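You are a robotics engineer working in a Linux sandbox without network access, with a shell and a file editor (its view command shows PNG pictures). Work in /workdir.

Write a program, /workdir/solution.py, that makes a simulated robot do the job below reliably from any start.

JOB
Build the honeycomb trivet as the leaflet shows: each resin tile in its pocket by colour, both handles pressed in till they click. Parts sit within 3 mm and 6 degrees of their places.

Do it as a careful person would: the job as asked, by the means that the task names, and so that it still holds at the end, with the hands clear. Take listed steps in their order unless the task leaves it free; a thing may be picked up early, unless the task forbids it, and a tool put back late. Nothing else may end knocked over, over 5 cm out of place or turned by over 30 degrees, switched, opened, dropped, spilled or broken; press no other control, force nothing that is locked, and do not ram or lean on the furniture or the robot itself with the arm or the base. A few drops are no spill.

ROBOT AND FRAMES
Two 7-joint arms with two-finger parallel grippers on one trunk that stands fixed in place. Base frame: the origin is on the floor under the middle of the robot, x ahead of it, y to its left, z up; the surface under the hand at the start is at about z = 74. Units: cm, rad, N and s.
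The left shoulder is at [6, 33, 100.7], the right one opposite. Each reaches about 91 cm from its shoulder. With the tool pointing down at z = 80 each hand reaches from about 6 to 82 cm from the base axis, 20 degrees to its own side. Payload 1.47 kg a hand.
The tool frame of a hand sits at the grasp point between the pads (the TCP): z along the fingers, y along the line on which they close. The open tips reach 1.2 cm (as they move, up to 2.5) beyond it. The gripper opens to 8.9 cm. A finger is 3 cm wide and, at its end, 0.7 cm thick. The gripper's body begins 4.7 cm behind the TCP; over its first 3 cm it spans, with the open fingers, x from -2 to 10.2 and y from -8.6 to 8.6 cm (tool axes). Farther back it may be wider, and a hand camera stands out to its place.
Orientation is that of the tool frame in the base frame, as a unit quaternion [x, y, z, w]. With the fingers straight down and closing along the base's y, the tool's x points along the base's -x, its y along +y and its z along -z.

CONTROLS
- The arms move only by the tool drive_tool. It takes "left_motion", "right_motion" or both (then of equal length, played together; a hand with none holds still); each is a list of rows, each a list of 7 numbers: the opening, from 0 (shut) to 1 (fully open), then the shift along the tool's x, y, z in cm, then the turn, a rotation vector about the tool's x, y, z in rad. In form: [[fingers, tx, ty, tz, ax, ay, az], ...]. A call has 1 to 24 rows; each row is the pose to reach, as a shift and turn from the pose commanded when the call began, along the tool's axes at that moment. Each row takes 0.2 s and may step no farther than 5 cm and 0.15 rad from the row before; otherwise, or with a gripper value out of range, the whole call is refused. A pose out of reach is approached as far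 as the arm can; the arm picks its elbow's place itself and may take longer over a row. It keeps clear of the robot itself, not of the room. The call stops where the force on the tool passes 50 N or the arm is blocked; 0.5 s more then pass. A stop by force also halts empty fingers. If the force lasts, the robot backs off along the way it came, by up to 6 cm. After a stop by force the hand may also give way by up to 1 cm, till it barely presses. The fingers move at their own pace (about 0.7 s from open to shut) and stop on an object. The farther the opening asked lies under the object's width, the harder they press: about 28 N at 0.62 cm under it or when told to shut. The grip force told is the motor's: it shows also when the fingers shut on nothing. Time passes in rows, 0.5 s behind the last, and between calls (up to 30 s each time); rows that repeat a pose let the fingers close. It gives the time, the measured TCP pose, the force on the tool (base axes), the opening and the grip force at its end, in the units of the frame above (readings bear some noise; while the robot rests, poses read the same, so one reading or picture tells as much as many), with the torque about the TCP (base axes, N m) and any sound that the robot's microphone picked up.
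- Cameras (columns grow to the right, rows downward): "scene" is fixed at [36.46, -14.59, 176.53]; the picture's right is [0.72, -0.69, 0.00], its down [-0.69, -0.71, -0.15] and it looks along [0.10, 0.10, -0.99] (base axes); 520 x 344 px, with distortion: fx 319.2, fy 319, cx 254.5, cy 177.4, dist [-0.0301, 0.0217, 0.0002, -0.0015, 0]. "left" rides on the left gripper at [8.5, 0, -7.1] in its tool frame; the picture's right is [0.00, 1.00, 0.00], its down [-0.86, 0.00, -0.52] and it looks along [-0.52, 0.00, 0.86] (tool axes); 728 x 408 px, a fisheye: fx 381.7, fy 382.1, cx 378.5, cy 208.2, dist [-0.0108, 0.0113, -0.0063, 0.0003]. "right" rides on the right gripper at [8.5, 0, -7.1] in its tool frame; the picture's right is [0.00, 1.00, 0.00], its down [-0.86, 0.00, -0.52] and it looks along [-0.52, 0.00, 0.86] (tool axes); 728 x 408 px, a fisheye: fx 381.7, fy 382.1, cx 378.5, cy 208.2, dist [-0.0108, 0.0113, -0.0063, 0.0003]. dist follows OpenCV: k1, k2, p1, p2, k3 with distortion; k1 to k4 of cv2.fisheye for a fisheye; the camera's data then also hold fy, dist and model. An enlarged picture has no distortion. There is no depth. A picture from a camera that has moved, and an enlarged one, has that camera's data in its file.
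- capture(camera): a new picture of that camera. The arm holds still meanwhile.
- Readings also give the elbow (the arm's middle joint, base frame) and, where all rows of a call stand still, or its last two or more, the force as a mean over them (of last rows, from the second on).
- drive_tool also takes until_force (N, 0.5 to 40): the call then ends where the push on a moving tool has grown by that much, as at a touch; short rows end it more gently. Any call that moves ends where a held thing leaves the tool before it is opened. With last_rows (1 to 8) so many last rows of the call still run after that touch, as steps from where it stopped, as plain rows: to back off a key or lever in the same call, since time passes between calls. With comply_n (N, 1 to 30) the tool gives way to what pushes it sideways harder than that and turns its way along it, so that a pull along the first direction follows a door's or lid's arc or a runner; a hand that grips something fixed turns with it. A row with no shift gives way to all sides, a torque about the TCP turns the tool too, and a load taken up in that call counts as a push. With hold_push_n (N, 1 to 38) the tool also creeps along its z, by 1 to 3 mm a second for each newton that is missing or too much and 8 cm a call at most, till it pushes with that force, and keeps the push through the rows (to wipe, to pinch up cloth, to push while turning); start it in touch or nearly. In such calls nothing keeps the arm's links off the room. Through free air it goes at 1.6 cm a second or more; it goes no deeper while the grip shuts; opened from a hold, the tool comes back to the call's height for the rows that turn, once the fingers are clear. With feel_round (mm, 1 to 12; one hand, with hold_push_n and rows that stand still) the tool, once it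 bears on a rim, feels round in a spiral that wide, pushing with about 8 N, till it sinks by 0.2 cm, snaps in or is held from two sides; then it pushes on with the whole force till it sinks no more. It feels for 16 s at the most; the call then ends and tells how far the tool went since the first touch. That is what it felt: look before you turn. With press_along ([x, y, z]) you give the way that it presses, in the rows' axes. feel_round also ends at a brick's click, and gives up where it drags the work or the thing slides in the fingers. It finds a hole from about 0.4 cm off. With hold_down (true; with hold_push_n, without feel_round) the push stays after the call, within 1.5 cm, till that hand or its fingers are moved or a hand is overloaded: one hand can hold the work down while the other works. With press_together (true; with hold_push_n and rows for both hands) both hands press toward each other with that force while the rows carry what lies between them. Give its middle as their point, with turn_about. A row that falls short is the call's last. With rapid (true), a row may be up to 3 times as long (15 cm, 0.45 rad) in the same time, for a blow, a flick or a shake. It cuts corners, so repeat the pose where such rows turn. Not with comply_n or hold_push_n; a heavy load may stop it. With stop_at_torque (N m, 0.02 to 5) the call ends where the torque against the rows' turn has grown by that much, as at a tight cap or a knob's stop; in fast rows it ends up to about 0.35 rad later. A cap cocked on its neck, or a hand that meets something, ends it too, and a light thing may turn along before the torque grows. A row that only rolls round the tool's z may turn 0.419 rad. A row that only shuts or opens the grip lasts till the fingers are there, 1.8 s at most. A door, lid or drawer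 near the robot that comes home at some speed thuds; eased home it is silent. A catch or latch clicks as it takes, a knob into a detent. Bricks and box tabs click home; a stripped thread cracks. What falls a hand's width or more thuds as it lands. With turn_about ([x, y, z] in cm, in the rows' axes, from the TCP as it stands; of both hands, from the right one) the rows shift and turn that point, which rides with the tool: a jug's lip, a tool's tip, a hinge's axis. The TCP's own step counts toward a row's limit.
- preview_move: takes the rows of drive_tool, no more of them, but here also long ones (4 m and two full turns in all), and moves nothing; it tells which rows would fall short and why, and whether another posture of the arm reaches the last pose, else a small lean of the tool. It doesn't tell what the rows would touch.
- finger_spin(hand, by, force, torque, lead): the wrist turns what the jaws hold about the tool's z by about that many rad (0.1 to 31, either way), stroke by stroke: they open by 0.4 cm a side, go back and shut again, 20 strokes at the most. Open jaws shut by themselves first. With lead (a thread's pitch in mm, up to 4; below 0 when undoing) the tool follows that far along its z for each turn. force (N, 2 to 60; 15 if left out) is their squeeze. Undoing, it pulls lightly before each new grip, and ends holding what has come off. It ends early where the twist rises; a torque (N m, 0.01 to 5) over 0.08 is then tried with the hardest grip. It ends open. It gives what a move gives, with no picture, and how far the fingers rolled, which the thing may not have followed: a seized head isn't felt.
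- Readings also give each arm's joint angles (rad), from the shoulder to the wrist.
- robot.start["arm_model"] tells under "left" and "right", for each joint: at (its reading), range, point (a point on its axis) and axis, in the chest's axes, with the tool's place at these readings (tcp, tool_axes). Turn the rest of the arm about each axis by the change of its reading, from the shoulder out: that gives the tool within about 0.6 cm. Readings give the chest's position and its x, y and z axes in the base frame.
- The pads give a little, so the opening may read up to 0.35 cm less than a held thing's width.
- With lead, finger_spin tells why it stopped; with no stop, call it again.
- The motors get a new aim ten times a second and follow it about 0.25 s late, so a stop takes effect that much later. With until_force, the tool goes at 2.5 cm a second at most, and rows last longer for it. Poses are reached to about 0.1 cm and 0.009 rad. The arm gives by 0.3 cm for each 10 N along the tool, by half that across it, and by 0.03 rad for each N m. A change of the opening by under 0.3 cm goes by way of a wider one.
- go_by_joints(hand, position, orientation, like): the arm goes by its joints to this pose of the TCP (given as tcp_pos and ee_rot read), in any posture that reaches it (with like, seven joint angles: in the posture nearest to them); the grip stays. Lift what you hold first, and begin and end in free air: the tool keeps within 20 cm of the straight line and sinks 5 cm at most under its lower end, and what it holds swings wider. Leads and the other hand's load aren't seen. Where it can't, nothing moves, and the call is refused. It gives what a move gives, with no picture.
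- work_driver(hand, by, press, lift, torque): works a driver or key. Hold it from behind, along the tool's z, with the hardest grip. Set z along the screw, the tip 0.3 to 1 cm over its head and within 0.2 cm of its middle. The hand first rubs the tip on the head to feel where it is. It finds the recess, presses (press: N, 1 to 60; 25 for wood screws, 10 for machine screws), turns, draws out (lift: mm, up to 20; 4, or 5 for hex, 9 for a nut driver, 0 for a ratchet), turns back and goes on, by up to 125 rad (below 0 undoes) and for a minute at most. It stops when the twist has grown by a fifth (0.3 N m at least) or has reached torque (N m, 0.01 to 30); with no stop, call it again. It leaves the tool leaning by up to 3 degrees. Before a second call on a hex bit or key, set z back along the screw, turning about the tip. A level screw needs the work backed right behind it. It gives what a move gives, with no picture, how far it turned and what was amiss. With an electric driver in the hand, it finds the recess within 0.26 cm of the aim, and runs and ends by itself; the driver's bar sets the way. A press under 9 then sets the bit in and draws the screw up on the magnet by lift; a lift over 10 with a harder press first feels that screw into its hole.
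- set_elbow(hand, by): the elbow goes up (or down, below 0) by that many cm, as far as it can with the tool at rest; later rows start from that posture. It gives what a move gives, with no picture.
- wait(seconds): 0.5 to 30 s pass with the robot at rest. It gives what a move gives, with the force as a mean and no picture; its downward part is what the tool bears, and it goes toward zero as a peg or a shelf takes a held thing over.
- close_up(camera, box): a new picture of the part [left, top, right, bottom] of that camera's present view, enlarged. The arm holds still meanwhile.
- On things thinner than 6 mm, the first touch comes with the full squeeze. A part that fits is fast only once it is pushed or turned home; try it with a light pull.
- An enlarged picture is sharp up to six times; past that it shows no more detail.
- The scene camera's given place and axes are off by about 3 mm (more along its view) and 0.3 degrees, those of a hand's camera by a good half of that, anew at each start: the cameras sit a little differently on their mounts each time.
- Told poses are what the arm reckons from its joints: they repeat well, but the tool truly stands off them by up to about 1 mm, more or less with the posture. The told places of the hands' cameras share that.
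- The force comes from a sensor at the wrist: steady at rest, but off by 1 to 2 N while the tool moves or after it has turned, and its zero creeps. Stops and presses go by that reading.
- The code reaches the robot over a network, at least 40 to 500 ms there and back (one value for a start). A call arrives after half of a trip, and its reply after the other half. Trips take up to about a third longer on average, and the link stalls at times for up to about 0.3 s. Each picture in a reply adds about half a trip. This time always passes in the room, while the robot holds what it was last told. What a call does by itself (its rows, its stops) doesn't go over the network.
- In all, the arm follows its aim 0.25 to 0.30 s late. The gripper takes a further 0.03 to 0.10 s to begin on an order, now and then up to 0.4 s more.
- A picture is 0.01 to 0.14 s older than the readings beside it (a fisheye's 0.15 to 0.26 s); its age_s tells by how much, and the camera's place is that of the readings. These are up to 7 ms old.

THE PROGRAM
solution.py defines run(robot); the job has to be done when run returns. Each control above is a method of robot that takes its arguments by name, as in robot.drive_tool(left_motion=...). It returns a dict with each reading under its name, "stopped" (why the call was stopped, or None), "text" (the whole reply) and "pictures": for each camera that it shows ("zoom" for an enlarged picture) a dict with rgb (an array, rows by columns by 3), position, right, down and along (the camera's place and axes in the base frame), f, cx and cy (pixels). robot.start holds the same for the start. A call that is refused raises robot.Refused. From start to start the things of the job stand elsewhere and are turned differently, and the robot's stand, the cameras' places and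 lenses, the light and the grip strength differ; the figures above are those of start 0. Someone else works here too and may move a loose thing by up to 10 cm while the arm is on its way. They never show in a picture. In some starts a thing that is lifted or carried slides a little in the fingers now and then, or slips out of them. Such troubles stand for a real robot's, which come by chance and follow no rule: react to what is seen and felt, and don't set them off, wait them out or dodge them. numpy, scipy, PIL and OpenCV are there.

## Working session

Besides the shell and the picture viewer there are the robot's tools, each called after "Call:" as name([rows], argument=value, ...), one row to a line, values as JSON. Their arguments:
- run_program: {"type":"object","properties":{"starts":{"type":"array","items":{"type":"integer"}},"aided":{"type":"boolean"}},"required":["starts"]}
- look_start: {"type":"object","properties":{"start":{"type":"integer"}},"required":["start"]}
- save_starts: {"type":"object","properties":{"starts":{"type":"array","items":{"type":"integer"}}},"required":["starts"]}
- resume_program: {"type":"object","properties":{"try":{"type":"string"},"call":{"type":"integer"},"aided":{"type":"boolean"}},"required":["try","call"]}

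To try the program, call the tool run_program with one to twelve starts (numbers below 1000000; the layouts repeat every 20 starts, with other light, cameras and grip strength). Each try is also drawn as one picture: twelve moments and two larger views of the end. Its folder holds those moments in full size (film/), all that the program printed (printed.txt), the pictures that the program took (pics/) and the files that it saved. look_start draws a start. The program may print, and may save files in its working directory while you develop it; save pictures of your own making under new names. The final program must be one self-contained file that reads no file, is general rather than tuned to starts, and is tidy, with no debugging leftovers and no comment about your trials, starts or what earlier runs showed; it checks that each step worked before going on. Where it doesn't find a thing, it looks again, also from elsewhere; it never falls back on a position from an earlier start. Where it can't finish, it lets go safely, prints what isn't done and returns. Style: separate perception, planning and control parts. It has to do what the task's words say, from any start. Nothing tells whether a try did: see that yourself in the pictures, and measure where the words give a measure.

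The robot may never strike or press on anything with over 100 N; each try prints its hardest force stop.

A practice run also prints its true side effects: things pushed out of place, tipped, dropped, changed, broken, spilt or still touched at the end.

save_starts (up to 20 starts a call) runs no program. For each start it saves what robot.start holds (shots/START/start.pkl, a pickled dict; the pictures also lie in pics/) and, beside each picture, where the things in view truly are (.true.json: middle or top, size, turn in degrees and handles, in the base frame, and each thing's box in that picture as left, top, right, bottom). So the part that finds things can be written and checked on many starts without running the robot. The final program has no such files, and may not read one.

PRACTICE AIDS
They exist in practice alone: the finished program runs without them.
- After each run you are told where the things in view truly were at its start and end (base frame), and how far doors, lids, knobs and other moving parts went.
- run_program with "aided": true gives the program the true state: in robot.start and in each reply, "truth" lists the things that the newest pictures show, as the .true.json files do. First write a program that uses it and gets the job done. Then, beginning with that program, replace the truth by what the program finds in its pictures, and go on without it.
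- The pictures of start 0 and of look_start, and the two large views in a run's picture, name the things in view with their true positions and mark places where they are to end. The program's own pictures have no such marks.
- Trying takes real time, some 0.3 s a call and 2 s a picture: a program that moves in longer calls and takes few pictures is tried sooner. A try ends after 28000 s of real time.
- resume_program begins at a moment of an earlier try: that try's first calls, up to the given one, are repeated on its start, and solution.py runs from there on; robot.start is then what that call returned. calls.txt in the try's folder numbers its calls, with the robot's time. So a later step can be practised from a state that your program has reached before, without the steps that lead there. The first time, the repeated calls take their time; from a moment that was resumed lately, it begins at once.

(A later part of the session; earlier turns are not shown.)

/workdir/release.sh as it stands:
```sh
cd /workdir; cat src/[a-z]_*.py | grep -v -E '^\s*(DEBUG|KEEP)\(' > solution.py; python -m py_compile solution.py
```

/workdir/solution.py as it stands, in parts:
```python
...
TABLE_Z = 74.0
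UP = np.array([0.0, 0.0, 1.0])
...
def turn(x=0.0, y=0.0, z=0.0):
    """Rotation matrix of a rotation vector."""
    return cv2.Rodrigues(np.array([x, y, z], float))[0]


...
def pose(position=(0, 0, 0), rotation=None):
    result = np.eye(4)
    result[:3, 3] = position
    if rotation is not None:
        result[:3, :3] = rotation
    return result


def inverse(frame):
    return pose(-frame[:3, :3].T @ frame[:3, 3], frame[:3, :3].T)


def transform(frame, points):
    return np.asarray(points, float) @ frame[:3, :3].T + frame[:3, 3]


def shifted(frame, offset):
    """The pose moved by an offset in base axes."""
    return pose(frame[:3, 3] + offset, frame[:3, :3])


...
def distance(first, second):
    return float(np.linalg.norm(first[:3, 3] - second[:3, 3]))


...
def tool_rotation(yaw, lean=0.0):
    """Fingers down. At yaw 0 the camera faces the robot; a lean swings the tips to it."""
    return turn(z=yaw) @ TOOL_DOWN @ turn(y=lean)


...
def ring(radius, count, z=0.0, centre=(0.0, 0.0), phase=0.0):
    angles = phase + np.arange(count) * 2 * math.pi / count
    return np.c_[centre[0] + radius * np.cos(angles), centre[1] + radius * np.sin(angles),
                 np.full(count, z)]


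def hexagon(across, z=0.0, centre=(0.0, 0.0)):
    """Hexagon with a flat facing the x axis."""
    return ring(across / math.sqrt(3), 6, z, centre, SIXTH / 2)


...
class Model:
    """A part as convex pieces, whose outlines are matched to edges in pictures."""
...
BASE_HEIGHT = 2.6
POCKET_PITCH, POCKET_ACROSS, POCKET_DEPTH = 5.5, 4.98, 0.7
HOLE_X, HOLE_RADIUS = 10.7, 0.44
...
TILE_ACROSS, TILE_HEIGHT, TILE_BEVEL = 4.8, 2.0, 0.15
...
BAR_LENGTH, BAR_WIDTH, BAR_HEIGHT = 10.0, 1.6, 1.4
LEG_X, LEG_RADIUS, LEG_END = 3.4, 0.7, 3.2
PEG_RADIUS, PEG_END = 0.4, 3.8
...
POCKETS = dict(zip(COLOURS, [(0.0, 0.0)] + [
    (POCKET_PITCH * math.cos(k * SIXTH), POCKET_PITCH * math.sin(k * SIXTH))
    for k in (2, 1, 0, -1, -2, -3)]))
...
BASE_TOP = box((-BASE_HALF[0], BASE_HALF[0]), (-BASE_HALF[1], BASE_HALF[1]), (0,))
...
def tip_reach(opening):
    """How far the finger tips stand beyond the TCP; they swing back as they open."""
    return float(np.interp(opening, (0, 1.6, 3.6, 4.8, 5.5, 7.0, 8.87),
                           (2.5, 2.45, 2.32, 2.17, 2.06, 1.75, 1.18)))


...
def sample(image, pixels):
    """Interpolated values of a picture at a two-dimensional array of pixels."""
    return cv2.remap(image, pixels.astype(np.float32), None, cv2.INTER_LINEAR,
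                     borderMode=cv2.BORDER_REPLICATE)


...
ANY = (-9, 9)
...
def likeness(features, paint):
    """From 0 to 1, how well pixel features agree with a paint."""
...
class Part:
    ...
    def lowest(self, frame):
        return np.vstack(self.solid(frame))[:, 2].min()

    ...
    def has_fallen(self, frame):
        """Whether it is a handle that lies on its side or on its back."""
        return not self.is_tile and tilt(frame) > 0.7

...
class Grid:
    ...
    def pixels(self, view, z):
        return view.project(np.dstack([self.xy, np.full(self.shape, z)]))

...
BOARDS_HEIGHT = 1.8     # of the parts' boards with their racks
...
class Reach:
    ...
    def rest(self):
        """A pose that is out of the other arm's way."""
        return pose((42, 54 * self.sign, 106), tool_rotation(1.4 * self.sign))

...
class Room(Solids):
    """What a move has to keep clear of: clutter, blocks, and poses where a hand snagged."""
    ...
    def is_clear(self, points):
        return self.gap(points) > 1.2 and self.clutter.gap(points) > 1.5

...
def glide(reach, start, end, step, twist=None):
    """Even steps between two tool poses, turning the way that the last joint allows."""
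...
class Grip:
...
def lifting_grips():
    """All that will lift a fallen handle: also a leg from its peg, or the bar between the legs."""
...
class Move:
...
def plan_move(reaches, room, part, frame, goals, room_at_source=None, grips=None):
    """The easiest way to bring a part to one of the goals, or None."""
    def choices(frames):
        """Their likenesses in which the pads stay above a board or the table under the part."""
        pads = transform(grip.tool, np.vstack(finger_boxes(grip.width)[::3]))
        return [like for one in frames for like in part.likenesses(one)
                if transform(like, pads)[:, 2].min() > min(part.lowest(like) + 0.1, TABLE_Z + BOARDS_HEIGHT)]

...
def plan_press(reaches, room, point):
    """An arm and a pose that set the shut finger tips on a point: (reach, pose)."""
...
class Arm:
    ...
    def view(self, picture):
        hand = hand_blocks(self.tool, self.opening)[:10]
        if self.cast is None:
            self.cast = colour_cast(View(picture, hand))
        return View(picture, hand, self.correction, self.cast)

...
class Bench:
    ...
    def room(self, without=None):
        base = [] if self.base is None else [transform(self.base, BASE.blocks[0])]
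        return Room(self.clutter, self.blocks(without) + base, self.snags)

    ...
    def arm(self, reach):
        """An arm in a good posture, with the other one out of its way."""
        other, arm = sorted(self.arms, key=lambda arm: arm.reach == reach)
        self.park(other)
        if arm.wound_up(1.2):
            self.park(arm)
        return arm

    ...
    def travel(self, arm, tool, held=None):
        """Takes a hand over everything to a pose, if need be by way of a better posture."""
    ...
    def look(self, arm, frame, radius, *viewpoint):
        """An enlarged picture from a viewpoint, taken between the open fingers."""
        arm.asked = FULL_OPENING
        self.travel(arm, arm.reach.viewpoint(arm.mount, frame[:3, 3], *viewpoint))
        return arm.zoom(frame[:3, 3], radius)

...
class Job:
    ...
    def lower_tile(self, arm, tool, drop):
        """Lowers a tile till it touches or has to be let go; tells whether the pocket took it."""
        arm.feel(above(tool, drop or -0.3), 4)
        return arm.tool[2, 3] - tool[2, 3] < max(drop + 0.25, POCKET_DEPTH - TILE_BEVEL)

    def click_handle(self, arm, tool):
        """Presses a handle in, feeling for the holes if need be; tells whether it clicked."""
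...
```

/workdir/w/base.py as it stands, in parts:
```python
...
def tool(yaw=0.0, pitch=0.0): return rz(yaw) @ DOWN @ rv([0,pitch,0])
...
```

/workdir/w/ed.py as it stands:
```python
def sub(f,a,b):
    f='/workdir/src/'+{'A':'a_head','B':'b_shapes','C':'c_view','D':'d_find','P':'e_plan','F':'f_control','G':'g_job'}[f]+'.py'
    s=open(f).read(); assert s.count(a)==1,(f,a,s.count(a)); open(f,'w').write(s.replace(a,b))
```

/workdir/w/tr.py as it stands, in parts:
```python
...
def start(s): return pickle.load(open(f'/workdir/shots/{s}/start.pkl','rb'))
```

```bash
cd /workdir/w; cat > x1.py <<'EOF'
from ed import sub
sub('B','''                        np.unique(ConvexHull(block).equations.round(5), axis=0)) for block in blocks]''','''                        np.unique(ConvexHull(block).equations.round(5), axis=0))
                       for block in blocks]''')
sub('B','''    for radius, ends in ((LEG_RADIUS, (BAR_HEIGHT, LEG_END)), (PEG_RADIUS, (LEG_END, PEG_END - 0.1)))''','''    for radius, *ends in ((LEG_RADIUS, BAR_HEIGHT, LEG_END), (PEG_RADIUS, LEG_END, PEG_END - 0.1))''')
sub('B','''BASE = Model([hexagon(POCKET_ACROSS, 0, xy) for xy in POCKETS.values()]
             + [ring(HOLE_RADIUS, 24, 0, (x, y)) for x in (-HOLE_X, HOLE_X) for y in (-LEG_X, LEG_X)]
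             + [BASE_TOP], [np.vstack([BASE_TOP, BASE_TOP - UP * BASE_HEIGHT])], 0.4, recesses=11)''','''RECESSES = [hexagon(POCKET_ACROSS, 0, xy) for xy in POCKETS.values()] + [
    ring(HOLE_RADIUS, 24, 0, (x, y)) for x in (-HOLE_X, HOLE_X) for y in (-LEG_X, LEG_X)]
BASE = Model(RECESSES + [BASE_TOP], [np.vstack([BASE_TOP, BASE_TOP - UP * BASE_HEIGHT])], 0.4,
             recesses=len(RECESSES))''')
sub('C','''weights / (1 + (values[0, :len(weights)] / softness) ** 2) / softness ** 2''','''weights / (softness ** 2 + values[0, :len(weights)] ** 2)''')
sub('D','''(0.15, 9)), (-29, 11,''','''(0.15, 9)),
               (-29, 11,''')
sub('D','''(140, 15, (0.25, 9), ANY), (23,''','''(140, 15, (0.25, 9), ANY),
                (23,''')
sub('D','''                shares.append(likeness(sample(view.features, pixels[None, shown]), self.paint).mean())''','''                features = sample(view.features, pixels[None, shown])
                shares.append(likeness(features, self.paint).mean())''')
sub('D','''        self.xy = np.stack(np.meshgrid(np.arange(*xs, cell), np.arange(*ys, cell), indexing="ij"), -1)''','''        self.xy = np.dstack(np.meshgrid(np.arange(*xs, cell), np.arange(*ys, cell), indexing="ij"))''')
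sub('D','''(abs(y) < 0.6)) for middle in (-2.4, 2.4)]''','''(abs(y) < 0.6))
                      for middle in (-2.4, 2.4)]''')
sub('D','''@ pose(-middle) for rotation in rotations]''','''@ pose(-middle)
                  for rotation in rotations]''')
sub('D','''for one in each], weights=''','''for one in each],
                             weights=''')
sub('P','''    for height in np.arange(min(start[2, 3], end[2, 3]), TABLE_Z + 36, 1.5):
        first, last = (shifted(tool, UP * max(height - tool[2, 3], 0)) for tool in (start, end))
        swept = (transform(tool, points) for tool in glide(reach, first, last, 2.0))
        if height > TABLE_Z + 20 or all(
                cloud[:, 2].min() > TABLE_Z + BOARDS_HEIGHT + 1 and room.is_clear(cloud) for cloud in swept):
            return [first] * (distance(start, first) > 0) + [last] * (distance(last, end) > 0) + [end]
    return [end]
''','''    def passes(tool):
        cloud = transform(tool, points)
        return cloud[:, 2].min() > TABLE_Z + BOARDS_HEIGHT + 1 and room.is_clear(cloud)

    for height in itertools.count(min(start[2, 3], end[2, 3]), 1.5):
        first, last = (shifted(tool, UP * max(height - tool[2, 3], 0)) for tool in (start, end))
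        if height > TABLE_Z + 20 or all(map(passes, glide(reach, first, last, 2.0))):
            break
    return [first] * (distance(start, first) > 0) + [last] * (distance(last, end) > 0) + [end]
''')
sub('P','''            yield Grip(tool, TILE_ACROSS, slack, cost + (1 + cost) * abs(lean) + 0.4 * (slack < 1), drop)''','''            cost += (1 + cost) * abs(lean) + 0.4 * (slack < 1)
            yield Grip(tool, TILE_ACROSS, slack, cost, drop)''')
sub('P','''        yield Grip(pose(point, rotation) @ inverse(pose(corner)), 2 * LEG_RADIUS, 1.4, 2.1 - 5 * lean)''','''        tool = pose(point, rotation) @ inverse(pose(corner))
        yield Grip(tool, 2 * LEG_RADIUS, 1.4, 2.1 - 5 * lean)''')
sub('P','''        yield Grip(pose(point, rotation) @ pose(-UP * tip_reach(2 * LEG_RADIUS)), 2 * LEG_RADIUS, 1.4, 0.5)''','''        tool = pose(point, rotation) @ pose(-UP * tip_reach(2 * LEG_RADIUS))
        yield Grip(tool, 2 * LEG_RADIUS, 1.4, 0.5)''')
sub('P','''                if transform(like, pads)[:, 2].min() > min(part.lowest(like) + 0.1, TABLE_Z + BOARDS_HEIGHT)]''','''                if transform(like, pads)[:, 2].min()
                > min(part.lowest(like) + 0.1, TABLE_Z + BOARDS_HEIGHT)]''')
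sub('P''','''choices([frame]), grip, grip.slack)''','''choices([frame]), grip,
                                    grip.slack)''')
sub('P','''            taking = plan_move([taker], room, part, meeting, goals, Room(room.clutter, hand, room.snags))''','''            by_giver = Room(room.clutter, hand, room.snags)
            taking = plan_move([taker], room, part, meeting, goals, by_giver)''')
sub('P','''    fallen = part.has_fallen(frame)
    poses = [pose(rotation=turn(z=yaw) @ turn(x=roll)) for roll in ((math.pi / 2, 2.15) if fallen else (0,))
             for yaw in np.arange(4) * math.pi / 2]
''','''    rolls, grips = (0,), None
    if part.has_fallen(frame):
        rolls, grips = (math.pi / 2, 2.15), list(lifting_grips())
    poses = [pose(rotation=turn(z=yaw) @ turn(x=roll))
             for roll in rolls for yaw in np.arange(4) * math.pi / 2]
''')
sub('P','''grips=lifting_grips() if fallen else None)''','''grips=grips)''')
sub('P','''        grip = Grip(pose(rotation=tool_rotation(0, lean)) @ inverse(pose(corner)), 0.0, 0.0, abs(lean))''','''        grip = Grip(pose(rotation=tool_rotation(0, lean)) @ inverse(pose(corner)), 0, 0, abs(lean))''')
sub('F','''position=rest[:3, 3].tolist(), like=self.POSTURE,
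''','''like=self.POSTURE,
                      position=rest[:3, 3].tolist(),
''')
sub('G','''            return distance(goal, item.frame) - (0 if twin.frame is None else distance(goal, twin.frame))''','''            saved = 0 if twin.frame is None else distance(goal, twin.frame)
            return distance(goal, item.frame) - saved''')
sub('G','''                self.travel(arm, pose((x, y * reach.sign, z), tool_rotation(yaw * reach.sign, lean)))''','''                rotation = tool_rotation(yaw * reach.sign, lean)
                self.travel(arm, pose((x, y * reach.sign, z), rotation))''')
sub('G','''        views = [self.look(arm, rough, (7 if part.is_tile else 9) + margin, 26 + margin, 0.38, aside, twist)
''','''        radius = (7 if part.is_tile else 9) + margin
        views = [self.look(arm, rough, radius, 26 + margin, 0.38, aside, twist)
''')
sub('G','''        if frame is not None and not any(other.frame is not None and distance(other.frame, frame) < 1.2
                                         for other in self.items):''','''        others = [other.frame for other in self.items if other.frame is not None]
        if frame is not None and all(distance(other, frame) > 1.2 for other in others):''')
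sub('G','''                if self.lower_tile(arm, tool, drop) if item.part.is_tile else self.click_handle(arm, tool):
''','''                if (self.lower_tile(arm, tool, drop) if item.part.is_tile
                        else self.click_handle(arm, tool)):
''')
sub('G','''        reaches = [arm.reach for arm in sorted(self.rig.arms, key=lambda arm: distance(arm.tool, goal))]
        plan = plan_press(reaches, self.bench.room(item), (*item.frame[:2, 3], goal[2, 3]))''','''        arms = sorted(self.rig.arms, key=lambda arm: distance(arm.tool, goal))
        plan = plan_press([arm.reach for arm in arms], self.bench.room(item),
                          (*item.frame[:2, 3], goal[2, 3]))''')
sub('G','''            return (not item.part.is_tile, item.frame is None or not item.part.has_fallen(item.frame))''','''            fallen = item.frame is not None and item.part.has_fallen(item.frame)
            return not item.part.is_tile, not fallen''')
EOF
python x1.py; cd ..; sh release.sh; awk 'length>100{print FNR": "length": "$0}' solution.py; wc -l solution.py; grep -n -i -E "start[0-9 ]|trial|debug|open\(|pickle" solution.py | head -20
```

```text
1964 solution.py
1676:    start = arm.tool
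```

Call:
run_program(starts=[1000,1121,1242,1363,1484,1505,1626])

```text
start 1000: the program ran to its end; ended at 672 s after 406 calls; force stops 0; side effects: none; picture: runs/020_start1000/film.png
truly, at the start (base frame, cm): trivet base middle [50.5, -5.6, 75.3], turned 163.0 degrees; red resin tile middle [73.1, 9.9, 75.9], turned -91.0 degrees; blue resin tile middle [61.2, -24.6, 75.9], turned 129.0 degrees; orange resin tile middle [56.6, 22.3, 75.9], turned 29.0 degrees; green resin tile middle [45.2, 13.9, 75.0], turned 176.0 degrees; black resin tile middle [70.8, -11.9, 75.0], turned 72.0 degrees; purple resin tile middle [46.4, -27.0, 75.0], turned -98.0 degrees; yellow resin tile middle [62.3, 13.2, 75.9], turned -79.0 degrees; walnut handle middle [66.8, 22.0, 77.1], turned -90.0 degrees; walnut handle middle [66.8, -34.0, 77.1], turned -90.0 degrees; jig jaw middle [54.2, 56.7, 74.6], turned 90.0 degrees; jig jaw middle [62.5, 57.4, 74.6], turned -90.0 degrees; clamp knob middle [70.0, 57.0, 75.0], turned 90.0 degrees; orange t-shirt middle [65.3, 38.3, 77.1], its own corners (two of the hem, then the upper outer ends) [[62.0, 37.3, 74.7], [64.9, 36.8, 74.1], [71.5, 29.9, 74.1], [62.9, 48.2, 74.2]], the middle of its top edge [70.0, 41.0, 74.2], 21% lying open; three-tile board middle [62.3, -29.5, 74.9], turned -90.0 degrees
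truly, at the end (base frame, cm): trivet base middle [50.5, -5.6, 75.3], turned 163.0 degrees; red resin tile middle [45.2, -4.1, 76.9], turned 103.0 degrees; blue resin tile middle [46.5, -9.3, 76.9], turned -138.0 degrees; orange resin tile middle [51.8, -11.0, 76.9], turned 43.0 degrees; green resin tile middle [55.7, -7.2, 76.9], turned -137.0 degrees; black resin tile middle [54.5, -1.8, 76.9], turned 163.0 degrees; purple resin tile middle [49.4, -0.3, 76.9], turned 43.0 degrees; yellow resin tile middle [50.6, -5.7, 76.9], turned -77.0 degrees; walnut handle middle [40.3, -2.4, 77.9], turned -17.0 degrees; walnut handle middle [60.7, -8.8, 77.9], turned -18.0 degrees; orange t-shirt middle [65.3, 38.3, 77.1], its own corners (two of the hem, then the upper outer ends) [[62.0, 37.3, 74.7], [64.9, 36.8, 74.1], [71.5, 29.9, 74.1], [62.9, 48.2, 74.2]], the middle of its top edge [70.0, 41.0, 74.2], 21% lying open; pink polishing cloth middle [69.7, -50.2, 76.5], its own corners [[72.6, -60.1, 74.7], [63.9, -56.0, 74.7], [64.2, -40.9, 75.1], [72.1, -44.1, 74.5]], 30% lying open; laundry basket middle [74.0, -50.5, 79.0], turned -90.0 degrees; three-tile board middle [62.2, -29.5, 74.9], turned -90.0 degrees
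Setback: the yellow tile isn't where it was.
The trivet is built.

start 1121: the program ran to its end; ended at 622 s after 381 calls; force stops 0; side effects: none; picture: runs/020_start1121/film.png
truly, at the start (base frame, cm): trivet base middle [53.8, -4.0, 75.3], turned -170.0 degrees; red resin tile middle [67.2, 11.5, 75.0], turned 8.0 degrees; blue resin tile middle [49.1, -22.4, 75.9], turned -10.0 degrees; orange resin tile middle [37.1, 29.7, 75.0], turned 15.0 degrees; green resin tile middle [35.9, 16.0, 75.0], turned -97.0 degrees; black resin tile middle [66.0, -20.2, 75.9], turned -107.0 degrees; purple resin tile middle [34.3, -22.3, 75.0], turned 19.0 degrees; yellow resin tile middle [58.0, 20.9, 75.9], turned 146.0 degrees; walnut handle middle [61.8, 27.0, 77.1], turned -90.0 degrees; walnut handle middle [61.8, -29.0, 77.1], turned -90.0 degrees; three-tile board middle [57.3, -24.5, 74.9], turned -90.0 degrees; four-tile board middle [57.3, 22.5, 74.9], turned -90.0 degrees; pink polishing cloth middle [64.7, -45.2, 76.5], its own corners [[67.6, -55.1, 74.7], [58.9, -51.0, 74.7], [59.2, -35.9, 75.1], [67.1, -39.1, 74.5]], 30% lying open; laundry basket middle [69.0, -45.5, 79.0], turned -90.0 degrees
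truly, at the end (base frame, cm): trivet base middle [53.8, -4.0, 75.3], turned -170.0 degrees; red resin tile middle [48.5, -5.0, 76.9], turned 130.0 degrees; blue resin tile middle [51.9, -9.2, 76.9], turned 70.0 degrees; orange resin tile middle [57.4, -8.2, 76.9], turned 130.0 degrees; green resin tile middle [59.3, -3.0, 76.9], turned -110.0 degrees; black resin tile middle [55.7, 1.2, 76.9], turned 10.0 degrees; purple resin tile middle [50.3, 0.1, 76.9], turned -110.0 degrees; yellow resin tile middle [53.8, -4.1, 76.9], turned 130.0 degrees; walnut handle middle [64.3, -2.2, 77.9], turned -169.0 degrees; walnut handle middle [43.3, -5.9, 77.9], turned -170.0 degrees; orange t-shirt middle [60.3, 43.3, 77.1], its own corners (two of the hem, then the upper outer ends) [[57.0, 42.3, 74.7], [59.9, 41.8, 74.1], [66.5, 34.9, 74.1], [57.9, 53.2, 74.2]], the middle of its top edge [65.0, 46.0, 74.2], 21% lying open; pink polishing cloth middle [64.7, -45.2, 76.5], its own corners [[67.6, -55.1, 74.7], [58.9, -51.0, 74.7], [59.2, -35.9, 75.1], [67.1, -39.1, 74.5]], 30% lying open; laundry basket middle [69.0, -45.5, 79.0], turned -90.0 degrees; blue polishing cloth middle [73.6, -45.5, 76.4], its own corners [[75.3, -40.0, 74.5], [68.4, -36.6, 74.5], [69.3, -52.5, 74.5], [79.1, -55.1, 74.7]], 31% lying open
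The trivet is built.

start 1242: the program ran to its end; ended at 770 s after 390 calls; force stops 0; side effects: none; picture: runs/020_start1242/film.png
truly, at the start (base frame, cm): trivet base middle [59.0, -6.0, 75.3], turned -90.0 degrees; red resin tile middle [72.0, 14.2, 75.9], turned 151.0 degrees; blue resin tile middle [60.7, -24.9, 75.9], turned -18.0 degrees; orange resin tile middle [41.7, 25.7, 75.0], turned -11.0 degrees; green resin tile middle [54.2, 11.1, 75.9], turned -102.0 degrees; black resin tile middle [71.2, -25.8, 75.9], turned -107.0 degrees; purple resin tile middle [39.1, -26.3, 75.0], turned -133.0 degrees; yellow resin tile middle [63.1, 18.1, 75.9], turned -159.0 degrees; walnut handle middle [65.8, 27.6, 75.0], turned 62.0 degrees; walnut handle middle [67.0, -34.7, 77.1], turned -90.0 degrees; four-tile board middle [62.3, 17.5, 74.9], turned -90.0 degrees; three-tile board middle [62.5, -30.2, 74.9], turned -90.0 degrees; orange t-shirt middle [65.3, 38.3, 77.1], its own corners (two of the hem, then the upper outer ends) [[62.0, 37.3, 74.7], [64.9, 36.8, 74.1], [71.7, 30.0, 74.1], [62.9, 48.2, 74.2]], the middle of its top edge [70.0, 41.0, 74.2], 21% lying open
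truly, at the end (base frame, cm): trivet base middle [59.0, -6.0, 75.3], turned -90.0 degrees; red resin tile middle [59.0, -11.5, 76.9], turned 90.0 degrees; blue resin tile middle [63.8, -8.8, 76.9], turned -31.0 degrees; orange resin tile middle [63.8, -3.3, 76.9], turned -91.0 degrees; green resin tile middle [59.0, -0.5, 76.9], turned -91.0 degrees; black resin tile middle [54.2, -3.3, 76.9], turned -90.0 degrees; purple resin tile middle [54.3, -8.7, 76.9], turned -90.0 degrees; yellow resin tile middle [59.0, -6.0, 76.9], turned -150.0 degrees; walnut handle middle [59.0, 4.7, 77.9], turned -90.0 degrees; walnut handle middle [58.9, -16.7, 77.9], turned -90.0 degrees; jig jaw middle [54.2, 56.7, 74.6], turned 90.0 degrees; jig jaw middle [62.5, 57.4, 74.6], turned -90.0 degrees; orange t-shirt middle [65.3, 38.3, 77.1], its own corners (two of the hem, then the upper outer ends) [[62.0, 37.3, 74.7], [64.9, 36.8, 74.1], [71.7, 30.0, 74.1], [62.9, 48.2, 74.2]], the middle of its top edge [70.0, 41.0, 74.2], 21% lying open; pink polishing cloth middle [69.7, -50.2, 76.5], its own corners [[72.6, -60.1, 74.7], [63.9, -56.0, 74.7], [64.2, -40.9, 75.1], [72.1, -44.1, 74.5]], 30% lying open; clamp knob middle [70.0, 57.0, 75.0], turned 90.0 degrees; laundry basket middle [74.0, -50.5, 79.0], turned -90.0 degrees
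The trivet is built.

start 1363: the program ran to its end; ended at 766 s after 393 calls; force stops 0; side effects: none; picture: runs/020_start1363/film.png
truly, at the start (base frame, cm): trivet base middle [56.9, -6.6, 75.3], turned -19.0 degrees; red resin tile middle [71.0, 13.2, 75.9], turned -90.0 degrees; blue resin tile middle [62.1, -23.8, 75.9], turned -67.0 degrees; orange resin tile middle [43.3, 25.6, 75.0], turned 19.0 degrees; green resin tile middle [52.0, 12.6, 75.9], turned -113.0 degrees; black resin tile middle [71.0, -25.2, 75.9], turned -107.0 degrees; purple resin tile middle [42.6, -27.3, 75.0], turned -178.0 degrees; yellow resin tile middle [63.3, 13.1, 75.9], turned -79.0 degrees; walnut handle middle [65.3, 22.3, 76.8], turned 149.0 degrees; walnut handle middle [68.4, -34.0, 76.8], turned 130.0 degrees; four-tile board middle [62.3, 17.5, 74.9], turned -90.0 degrees; three-tile board middle [62.3, -29.5, 74.9], turned -90.0 degrees; orange t-shirt middle [65.3, 38.3, 77.1], its own corners (two of the hem, then the upper outer ends) [[62.0, 37.3, 74.7], [64.9, 36.8, 74.1], [71.5, 29.9, 74.1], [62.9, 48.2, 74.2]], the middle of its top edge [70.0, 41.0, 74.2], 21% lying open
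truly, at the end (base frame, cm): trivet base middle [56.9, -6.6, 75.3], turned -19.0 degrees; red resin tile middle [62.1, -8.4, 76.9], turned -79.0 degrees; blue resin tile middle [61.0, -2.9, 76.9], turned -19.0 degrees; orange resin tile middle [55.8, -1.2, 76.9], turned 41.0 degrees; green resin tile middle [51.7, -4.8, 76.9], turned -137.0 degrees; black resin tile middle [52.8, -10.2, 76.9], turned -19.0 degrees; purple resin tile middle [58.0, -11.9, 76.9], turned -79.0 degrees; yellow resin tile middle [56.9, -6.6, 76.9], turned -79.0 degrees; walnut handle middle [46.7, -3.1, 77.9], turned 162.0 degrees; walnut handle middle [67.0, -10.0, 77.9], turned 161.0 degrees; orange t-shirt middle [65.3, 38.3, 77.1], its own corners (two of the hem, then the upper outer ends) [[62.0, 37.3, 74.7], [64.9, 36.8, 74.1], [71.5, 29.9, 74.1], [62.9, 48.2, 74.2]], the middle of its top edge [70.0, 41.0, 74.2], 21% lying open; pink polishing cloth middle [69.7, -50.2, 76.5], its own corners [[72.6, -60.1, 74.7], [63.9, -56.0, 74.7], [64.2, -40.9, 75.1], [72.1, -44.1, 74.5]], 30% lying open; laundry basket middle [74.0, -50.5, 79.0], turned -90.0 degrees; three-tile board middle [62.3, -29.5, 74.9], turned -90.0 degrees
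Setback: the fingers missed the purple tile.
The trivet is built.

start 1484: the program ran to its end; ended at 730 s after 401 calls; force stops 0; side effects: none; picture: runs/020_start1484/film.png
truly, at the start (base frame, cm): trivet base middle [55.3, -6.2, 75.3], turned -98.0 degrees; red resin tile middle [66.0, 13.2, 75.9], turned -90.0 degrees; blue resin tile middle [56.3, -28.4, 75.9], turned 2.0 degrees; orange resin tile middle [35.7, 24.9, 75.0], turned 89.0 degrees; green resin tile middle [35.6, 17.2, 75.0], turned -106.0 degrees; black resin tile middle [66.0, -25.2, 75.9], turned -107.0 degrees; purple resin tile middle [37.9, -13.1, 75.0], turned 176.0 degrees; yellow resin tile middle [58.4, 12.9, 75.9], turned 161.0 degrees; walnut handle middle [61.8, 22.0, 77.1], turned -90.0 degrees; walnut handle middle [61.8, -34.0, 77.1], turned -90.0 degrees; three-tile board middle [57.3, -29.5, 74.9], turned -90.0 degrees; four-tile board middle [57.3, 17.5, 74.9], turned -90.0 degrees; pink polishing cloth middle [64.7, -50.2, 76.5], its own corners [[67.6, -60.1, 74.7], [58.9, -56.0, 74.7], [59.2, -40.9, 75.1], [67.1, -44.1, 74.5]], 30% lying open; laundry basket middle [69.0, -50.5, 79.0], turned -90.0 degrees; blue polishing cloth middle [73.6, -50.5, 76.4], its own corners [[75.3, -45.0, 74.5], [68.4, -41.6, 74.5], [69.3, -57.5, 74.5], [79.1, -60.1, 74.7]], 31% lying open; orange t-shirt middle [60.3, 38.3, 77.1], its own corners (two of the hem, then the upper outer ends) [[57.0, 37.3, 74.7], [59.9, 36.8, 74.1], [66.5, 29.9, 74.1], [57.9, 48.2, 74.2]], the middle of its top edge [65.0, 41.0, 74.2], 21% lying open
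truly, at the end (base frame, cm): trivet base middle [55.3, -6.1, 75.3], turned -98.0 degrees; red resin tile middle [54.5, -11.6, 76.9], turned -158.0 degrees; blue resin tile middle [59.7, -9.5, 76.9], turned 22.0 degrees; orange resin tile middle [60.4, -4.1, 76.9], turned 82.0 degrees; green resin tile middle [56.0, -0.6, 76.9], turned -98.0 degrees; black resin tile middle [51.0, -2.8, 76.9], turned -98.0 degrees; purple resin tile middle [50.2, -8.2, 76.9], turned -158.0 degrees; yellow resin tile middle [55.3, -6.2, 76.9], turned 142.0 degrees; walnut handle middle [56.8, 4.5, 77.9], turned -98.0 degrees; walnut handle middle [53.8, -16.7, 77.9], turned -98.0 degrees; jig jaw middle [49.2, 56.6, 74.6], turned 90.0 degrees; jig jaw middle [57.5, 57.4, 74.6], turned -90.0 degrees; orange t-shirt middle [60.3, 38.3, 77.1], its own corners (two of the hem, then the upper outer ends) [[57.0, 37.3, 74.7], [59.9, 36.8, 74.1], [66.5, 29.9, 74.1], [57.9, 48.2, 74.2]], the middle of its top edge [65.0, 41.0, 74.2], 21% lying open; pink polishing cloth middle [64.7, -50.2, 76.5], its own corners [[67.6, -60.1, 74.7], [58.9, -56.0, 74.7], [59.2, -40.9, 75.1], [67.1, -44.1, 74.5]], 30% lying open; clamp knob middle [65.0, 57.0, 75.0], turned 90.0 degrees; laundry basket middle [69.0, -50.5, 79.0], turned -90.0 degrees
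Setback: the blue tile isn't where it was.
The trivet is built.

start 1505: the program ran to its end; ended at 718 s after 423 calls; force stops 0; side effects: none; picture: runs/020_start1505/film.png
truly, at the start (base frame, cm): trivet base middle [65.6, -6.9, 75.3], turned -88.0 degrees; red resin tile middle [76.0, 11.9, 75.9], turned -95.0 degrees; blue resin tile middle [67.3, -25.2, 75.9], turned -76.0 degrees; orange resin tile middle [62.6, 21.7, 75.9], turned -108.0 degrees; green resin tile middle [50.5, 17.2, 75.0], turned 78.0 degrees; black resin tile middle [76.0, -25.2, 75.9], turned -107.0 degrees; purple resin tile middle [47.8, -23.4, 75.0], turned 168.0 degrees; yellow resin tile middle [68.0, 10.9, 75.9], turned 84.0 degrees; walnut handle middle [73.8, 21.1, 76.8], turned 179.0 degrees; walnut handle middle [71.8, -34.0, 77.1], turned -90.0 degrees; four-tile board middle [67.7, 17.0, 74.9], turned -95.0 degrees; orange t-shirt middle [70.3, 38.3, 77.1], its own corners (two of the hem, then the upper outer ends) [[67.0, 37.3, 74.7], [69.9, 36.8, 74.1], [76.5, 29.9, 74.1], [67.9, 48.2, 74.2]], the middle of its top edge [75.0, 41.0, 74.2], 21% lying open
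truly, at the end (base frame, cm): trivet base middle [65.6, -6.9, 75.3], turned -88.0 degrees; red resin tile middle [65.8, -12.4, 76.9], turned -88.0 degrees; blue resin tile middle [70.4, -9.6, 76.9], turned -88.0 degrees; orange resin tile middle [70.3, -4.0, 76.9], turned -88.0 degrees; green resin tile middle [65.3, -1.4, 76.9], turned 92.0 degrees; black resin tile middle [60.7, -4.3, 76.9], turned 32.0 degrees; purple resin tile middle [60.9, -9.8, 76.9], turned -149.0 degrees; yellow resin tile middle [65.6, -6.9, 76.9], turned 92.0 degrees; walnut handle middle [65.2, 3.8, 77.9], turned 92.0 degrees; walnut handle middle [65.9, -17.6, 77.9], turned -88.0 degrees; jig jaw middle [59.2, 56.7, 74.6], turned 90.0 degrees; jig jaw middle [67.5, 57.4, 74.6], turned -90.0 degrees; orange t-shirt middle [70.3, 38.3, 77.1], its own corners (two of the hem, then the upper outer ends) [[67.0, 37.3, 74.7], [69.9, 36.8, 74.1], [76.5, 29.9, 74.1], [67.9, 48.2, 74.2]], the middle of its top edge [75.0, 41.0, 74.2], 21% lying open; pink polishing cloth middle [74.7, -50.2, 76.5], its own corners [[77.6, -60.1, 74.7], [68.9, -56.0, 74.7], [69.2, -40.9, 75.1], [77.1, -44.1, 74.5]], 30% lying open
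Setback: stopped in row 2 (left hand): the held thing left the tool.
Setback: stopped in row 5 (left hand): the held thing left the tool.
Setback: stopped in row 1 (left hand): the held thing left the tool.
The trivet is built.

start 1626: the program ran to its end; ended at 665 s after 393 calls; force stops 0; side effects: none; picture: runs/020_start1626/film.png
truly, at the start (base frame, cm): trivet base middle [64.5, -5.0, 75.3], turned -1.0 degrees; red resin tile middle [77.3, 12.8, 75.9], turned -123.0 degrees; blue resin tile middle [67.7, -27.0, 75.9], turned 78.0 degrees; orange resin tile middle [51.1, 28.6, 75.0], turned -17.0 degrees; green resin tile middle [46.1, 12.2, 75.0], turned 99.0 degrees; black resin tile middle [76.2, -24.9, 75.9], turned -105.0 degrees; purple resin tile middle [58.8, -20.9, 75.7], turned -77.0 degrees; yellow resin tile middle [67.3, 13.2, 75.9], turned -79.0 degrees; walnut handle middle [69.7, 23.0, 76.4], turned -177.0 degrees; walnut handle middle [72.2, -33.8, 77.1], turned -88.0 degrees; three-tile board middle [67.6, -29.5, 74.9], turned -88.0 degrees; pink polishing cloth middle [74.7, -50.2, 76.5], its own corners [[77.6, -60.1, 74.7], [68.9, -56.0, 74.7], [69.1, -40.9, 75.1], [77.1, -44.2, 74.5]], 30% lying open; laundry basket middle [79.0, -50.5, 79.0], turned -90.0 degrees; blue polishing cloth middle [83.6, -50.5, 76.4], its own corners [[85.2, -45.1, 74.5], [78.4, -41.6, 74.5], [79.3, -57.5, 74.5], [89.1, -60.1, 74.7]], 31% lying open; four-tile board middle [67.3, 17.5, 74.9], turned -90.0 degrees
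truly, at the end (base frame, cm): trivet base middle [64.5, -5.0, 75.3], turned -1.0 degrees; red resin tile middle [70.0, -5.2, 76.9], turned -121.0 degrees; blue resin tile middle [67.3, -0.3, 76.9], turned 179.0 degrees; orange resin tile middle [61.8, -0.3, 76.9], turned -1.0 degrees; green resin tile middle [59.0, -5.0, 76.9], turned 120.0 degrees; black resin tile middle [61.7, -9.7, 76.9], turned -61.0 degrees; purple resin tile middle [67.1, -9.9, 76.9], turned -121.0 degrees; yellow resin tile middle [64.5, -5.1, 76.9], turned -61.0 degrees; walnut handle middle [53.8, -4.9, 77.9], turned 179.0 degrees; walnut handle middle [75.2, -5.2, 77.9], turned -1.0 degrees; orange t-shirt middle [70.3, 38.3, 77.1], its own corners (two of the hem, then the upper outer ends) [[67.1, 37.3, 74.7], [69.9, 36.7, 74.1], [76.5, 29.9, 74.1], [67.9, 48.2, 74.2]], the middle of its top edge [75.0, 41.0, 74.2], 21% lying open; pink polishing cloth middle [74.7, -50.2, 76.5], its own corners [[77.6, -60.1, 74.7], [68.9, -56.0, 74.7], [69.1, -40.9, 75.1], [77.1, -44.2, 74.5]], 30% lying open
Setback: the green tile isn't where it was.
The trivet is built.
```

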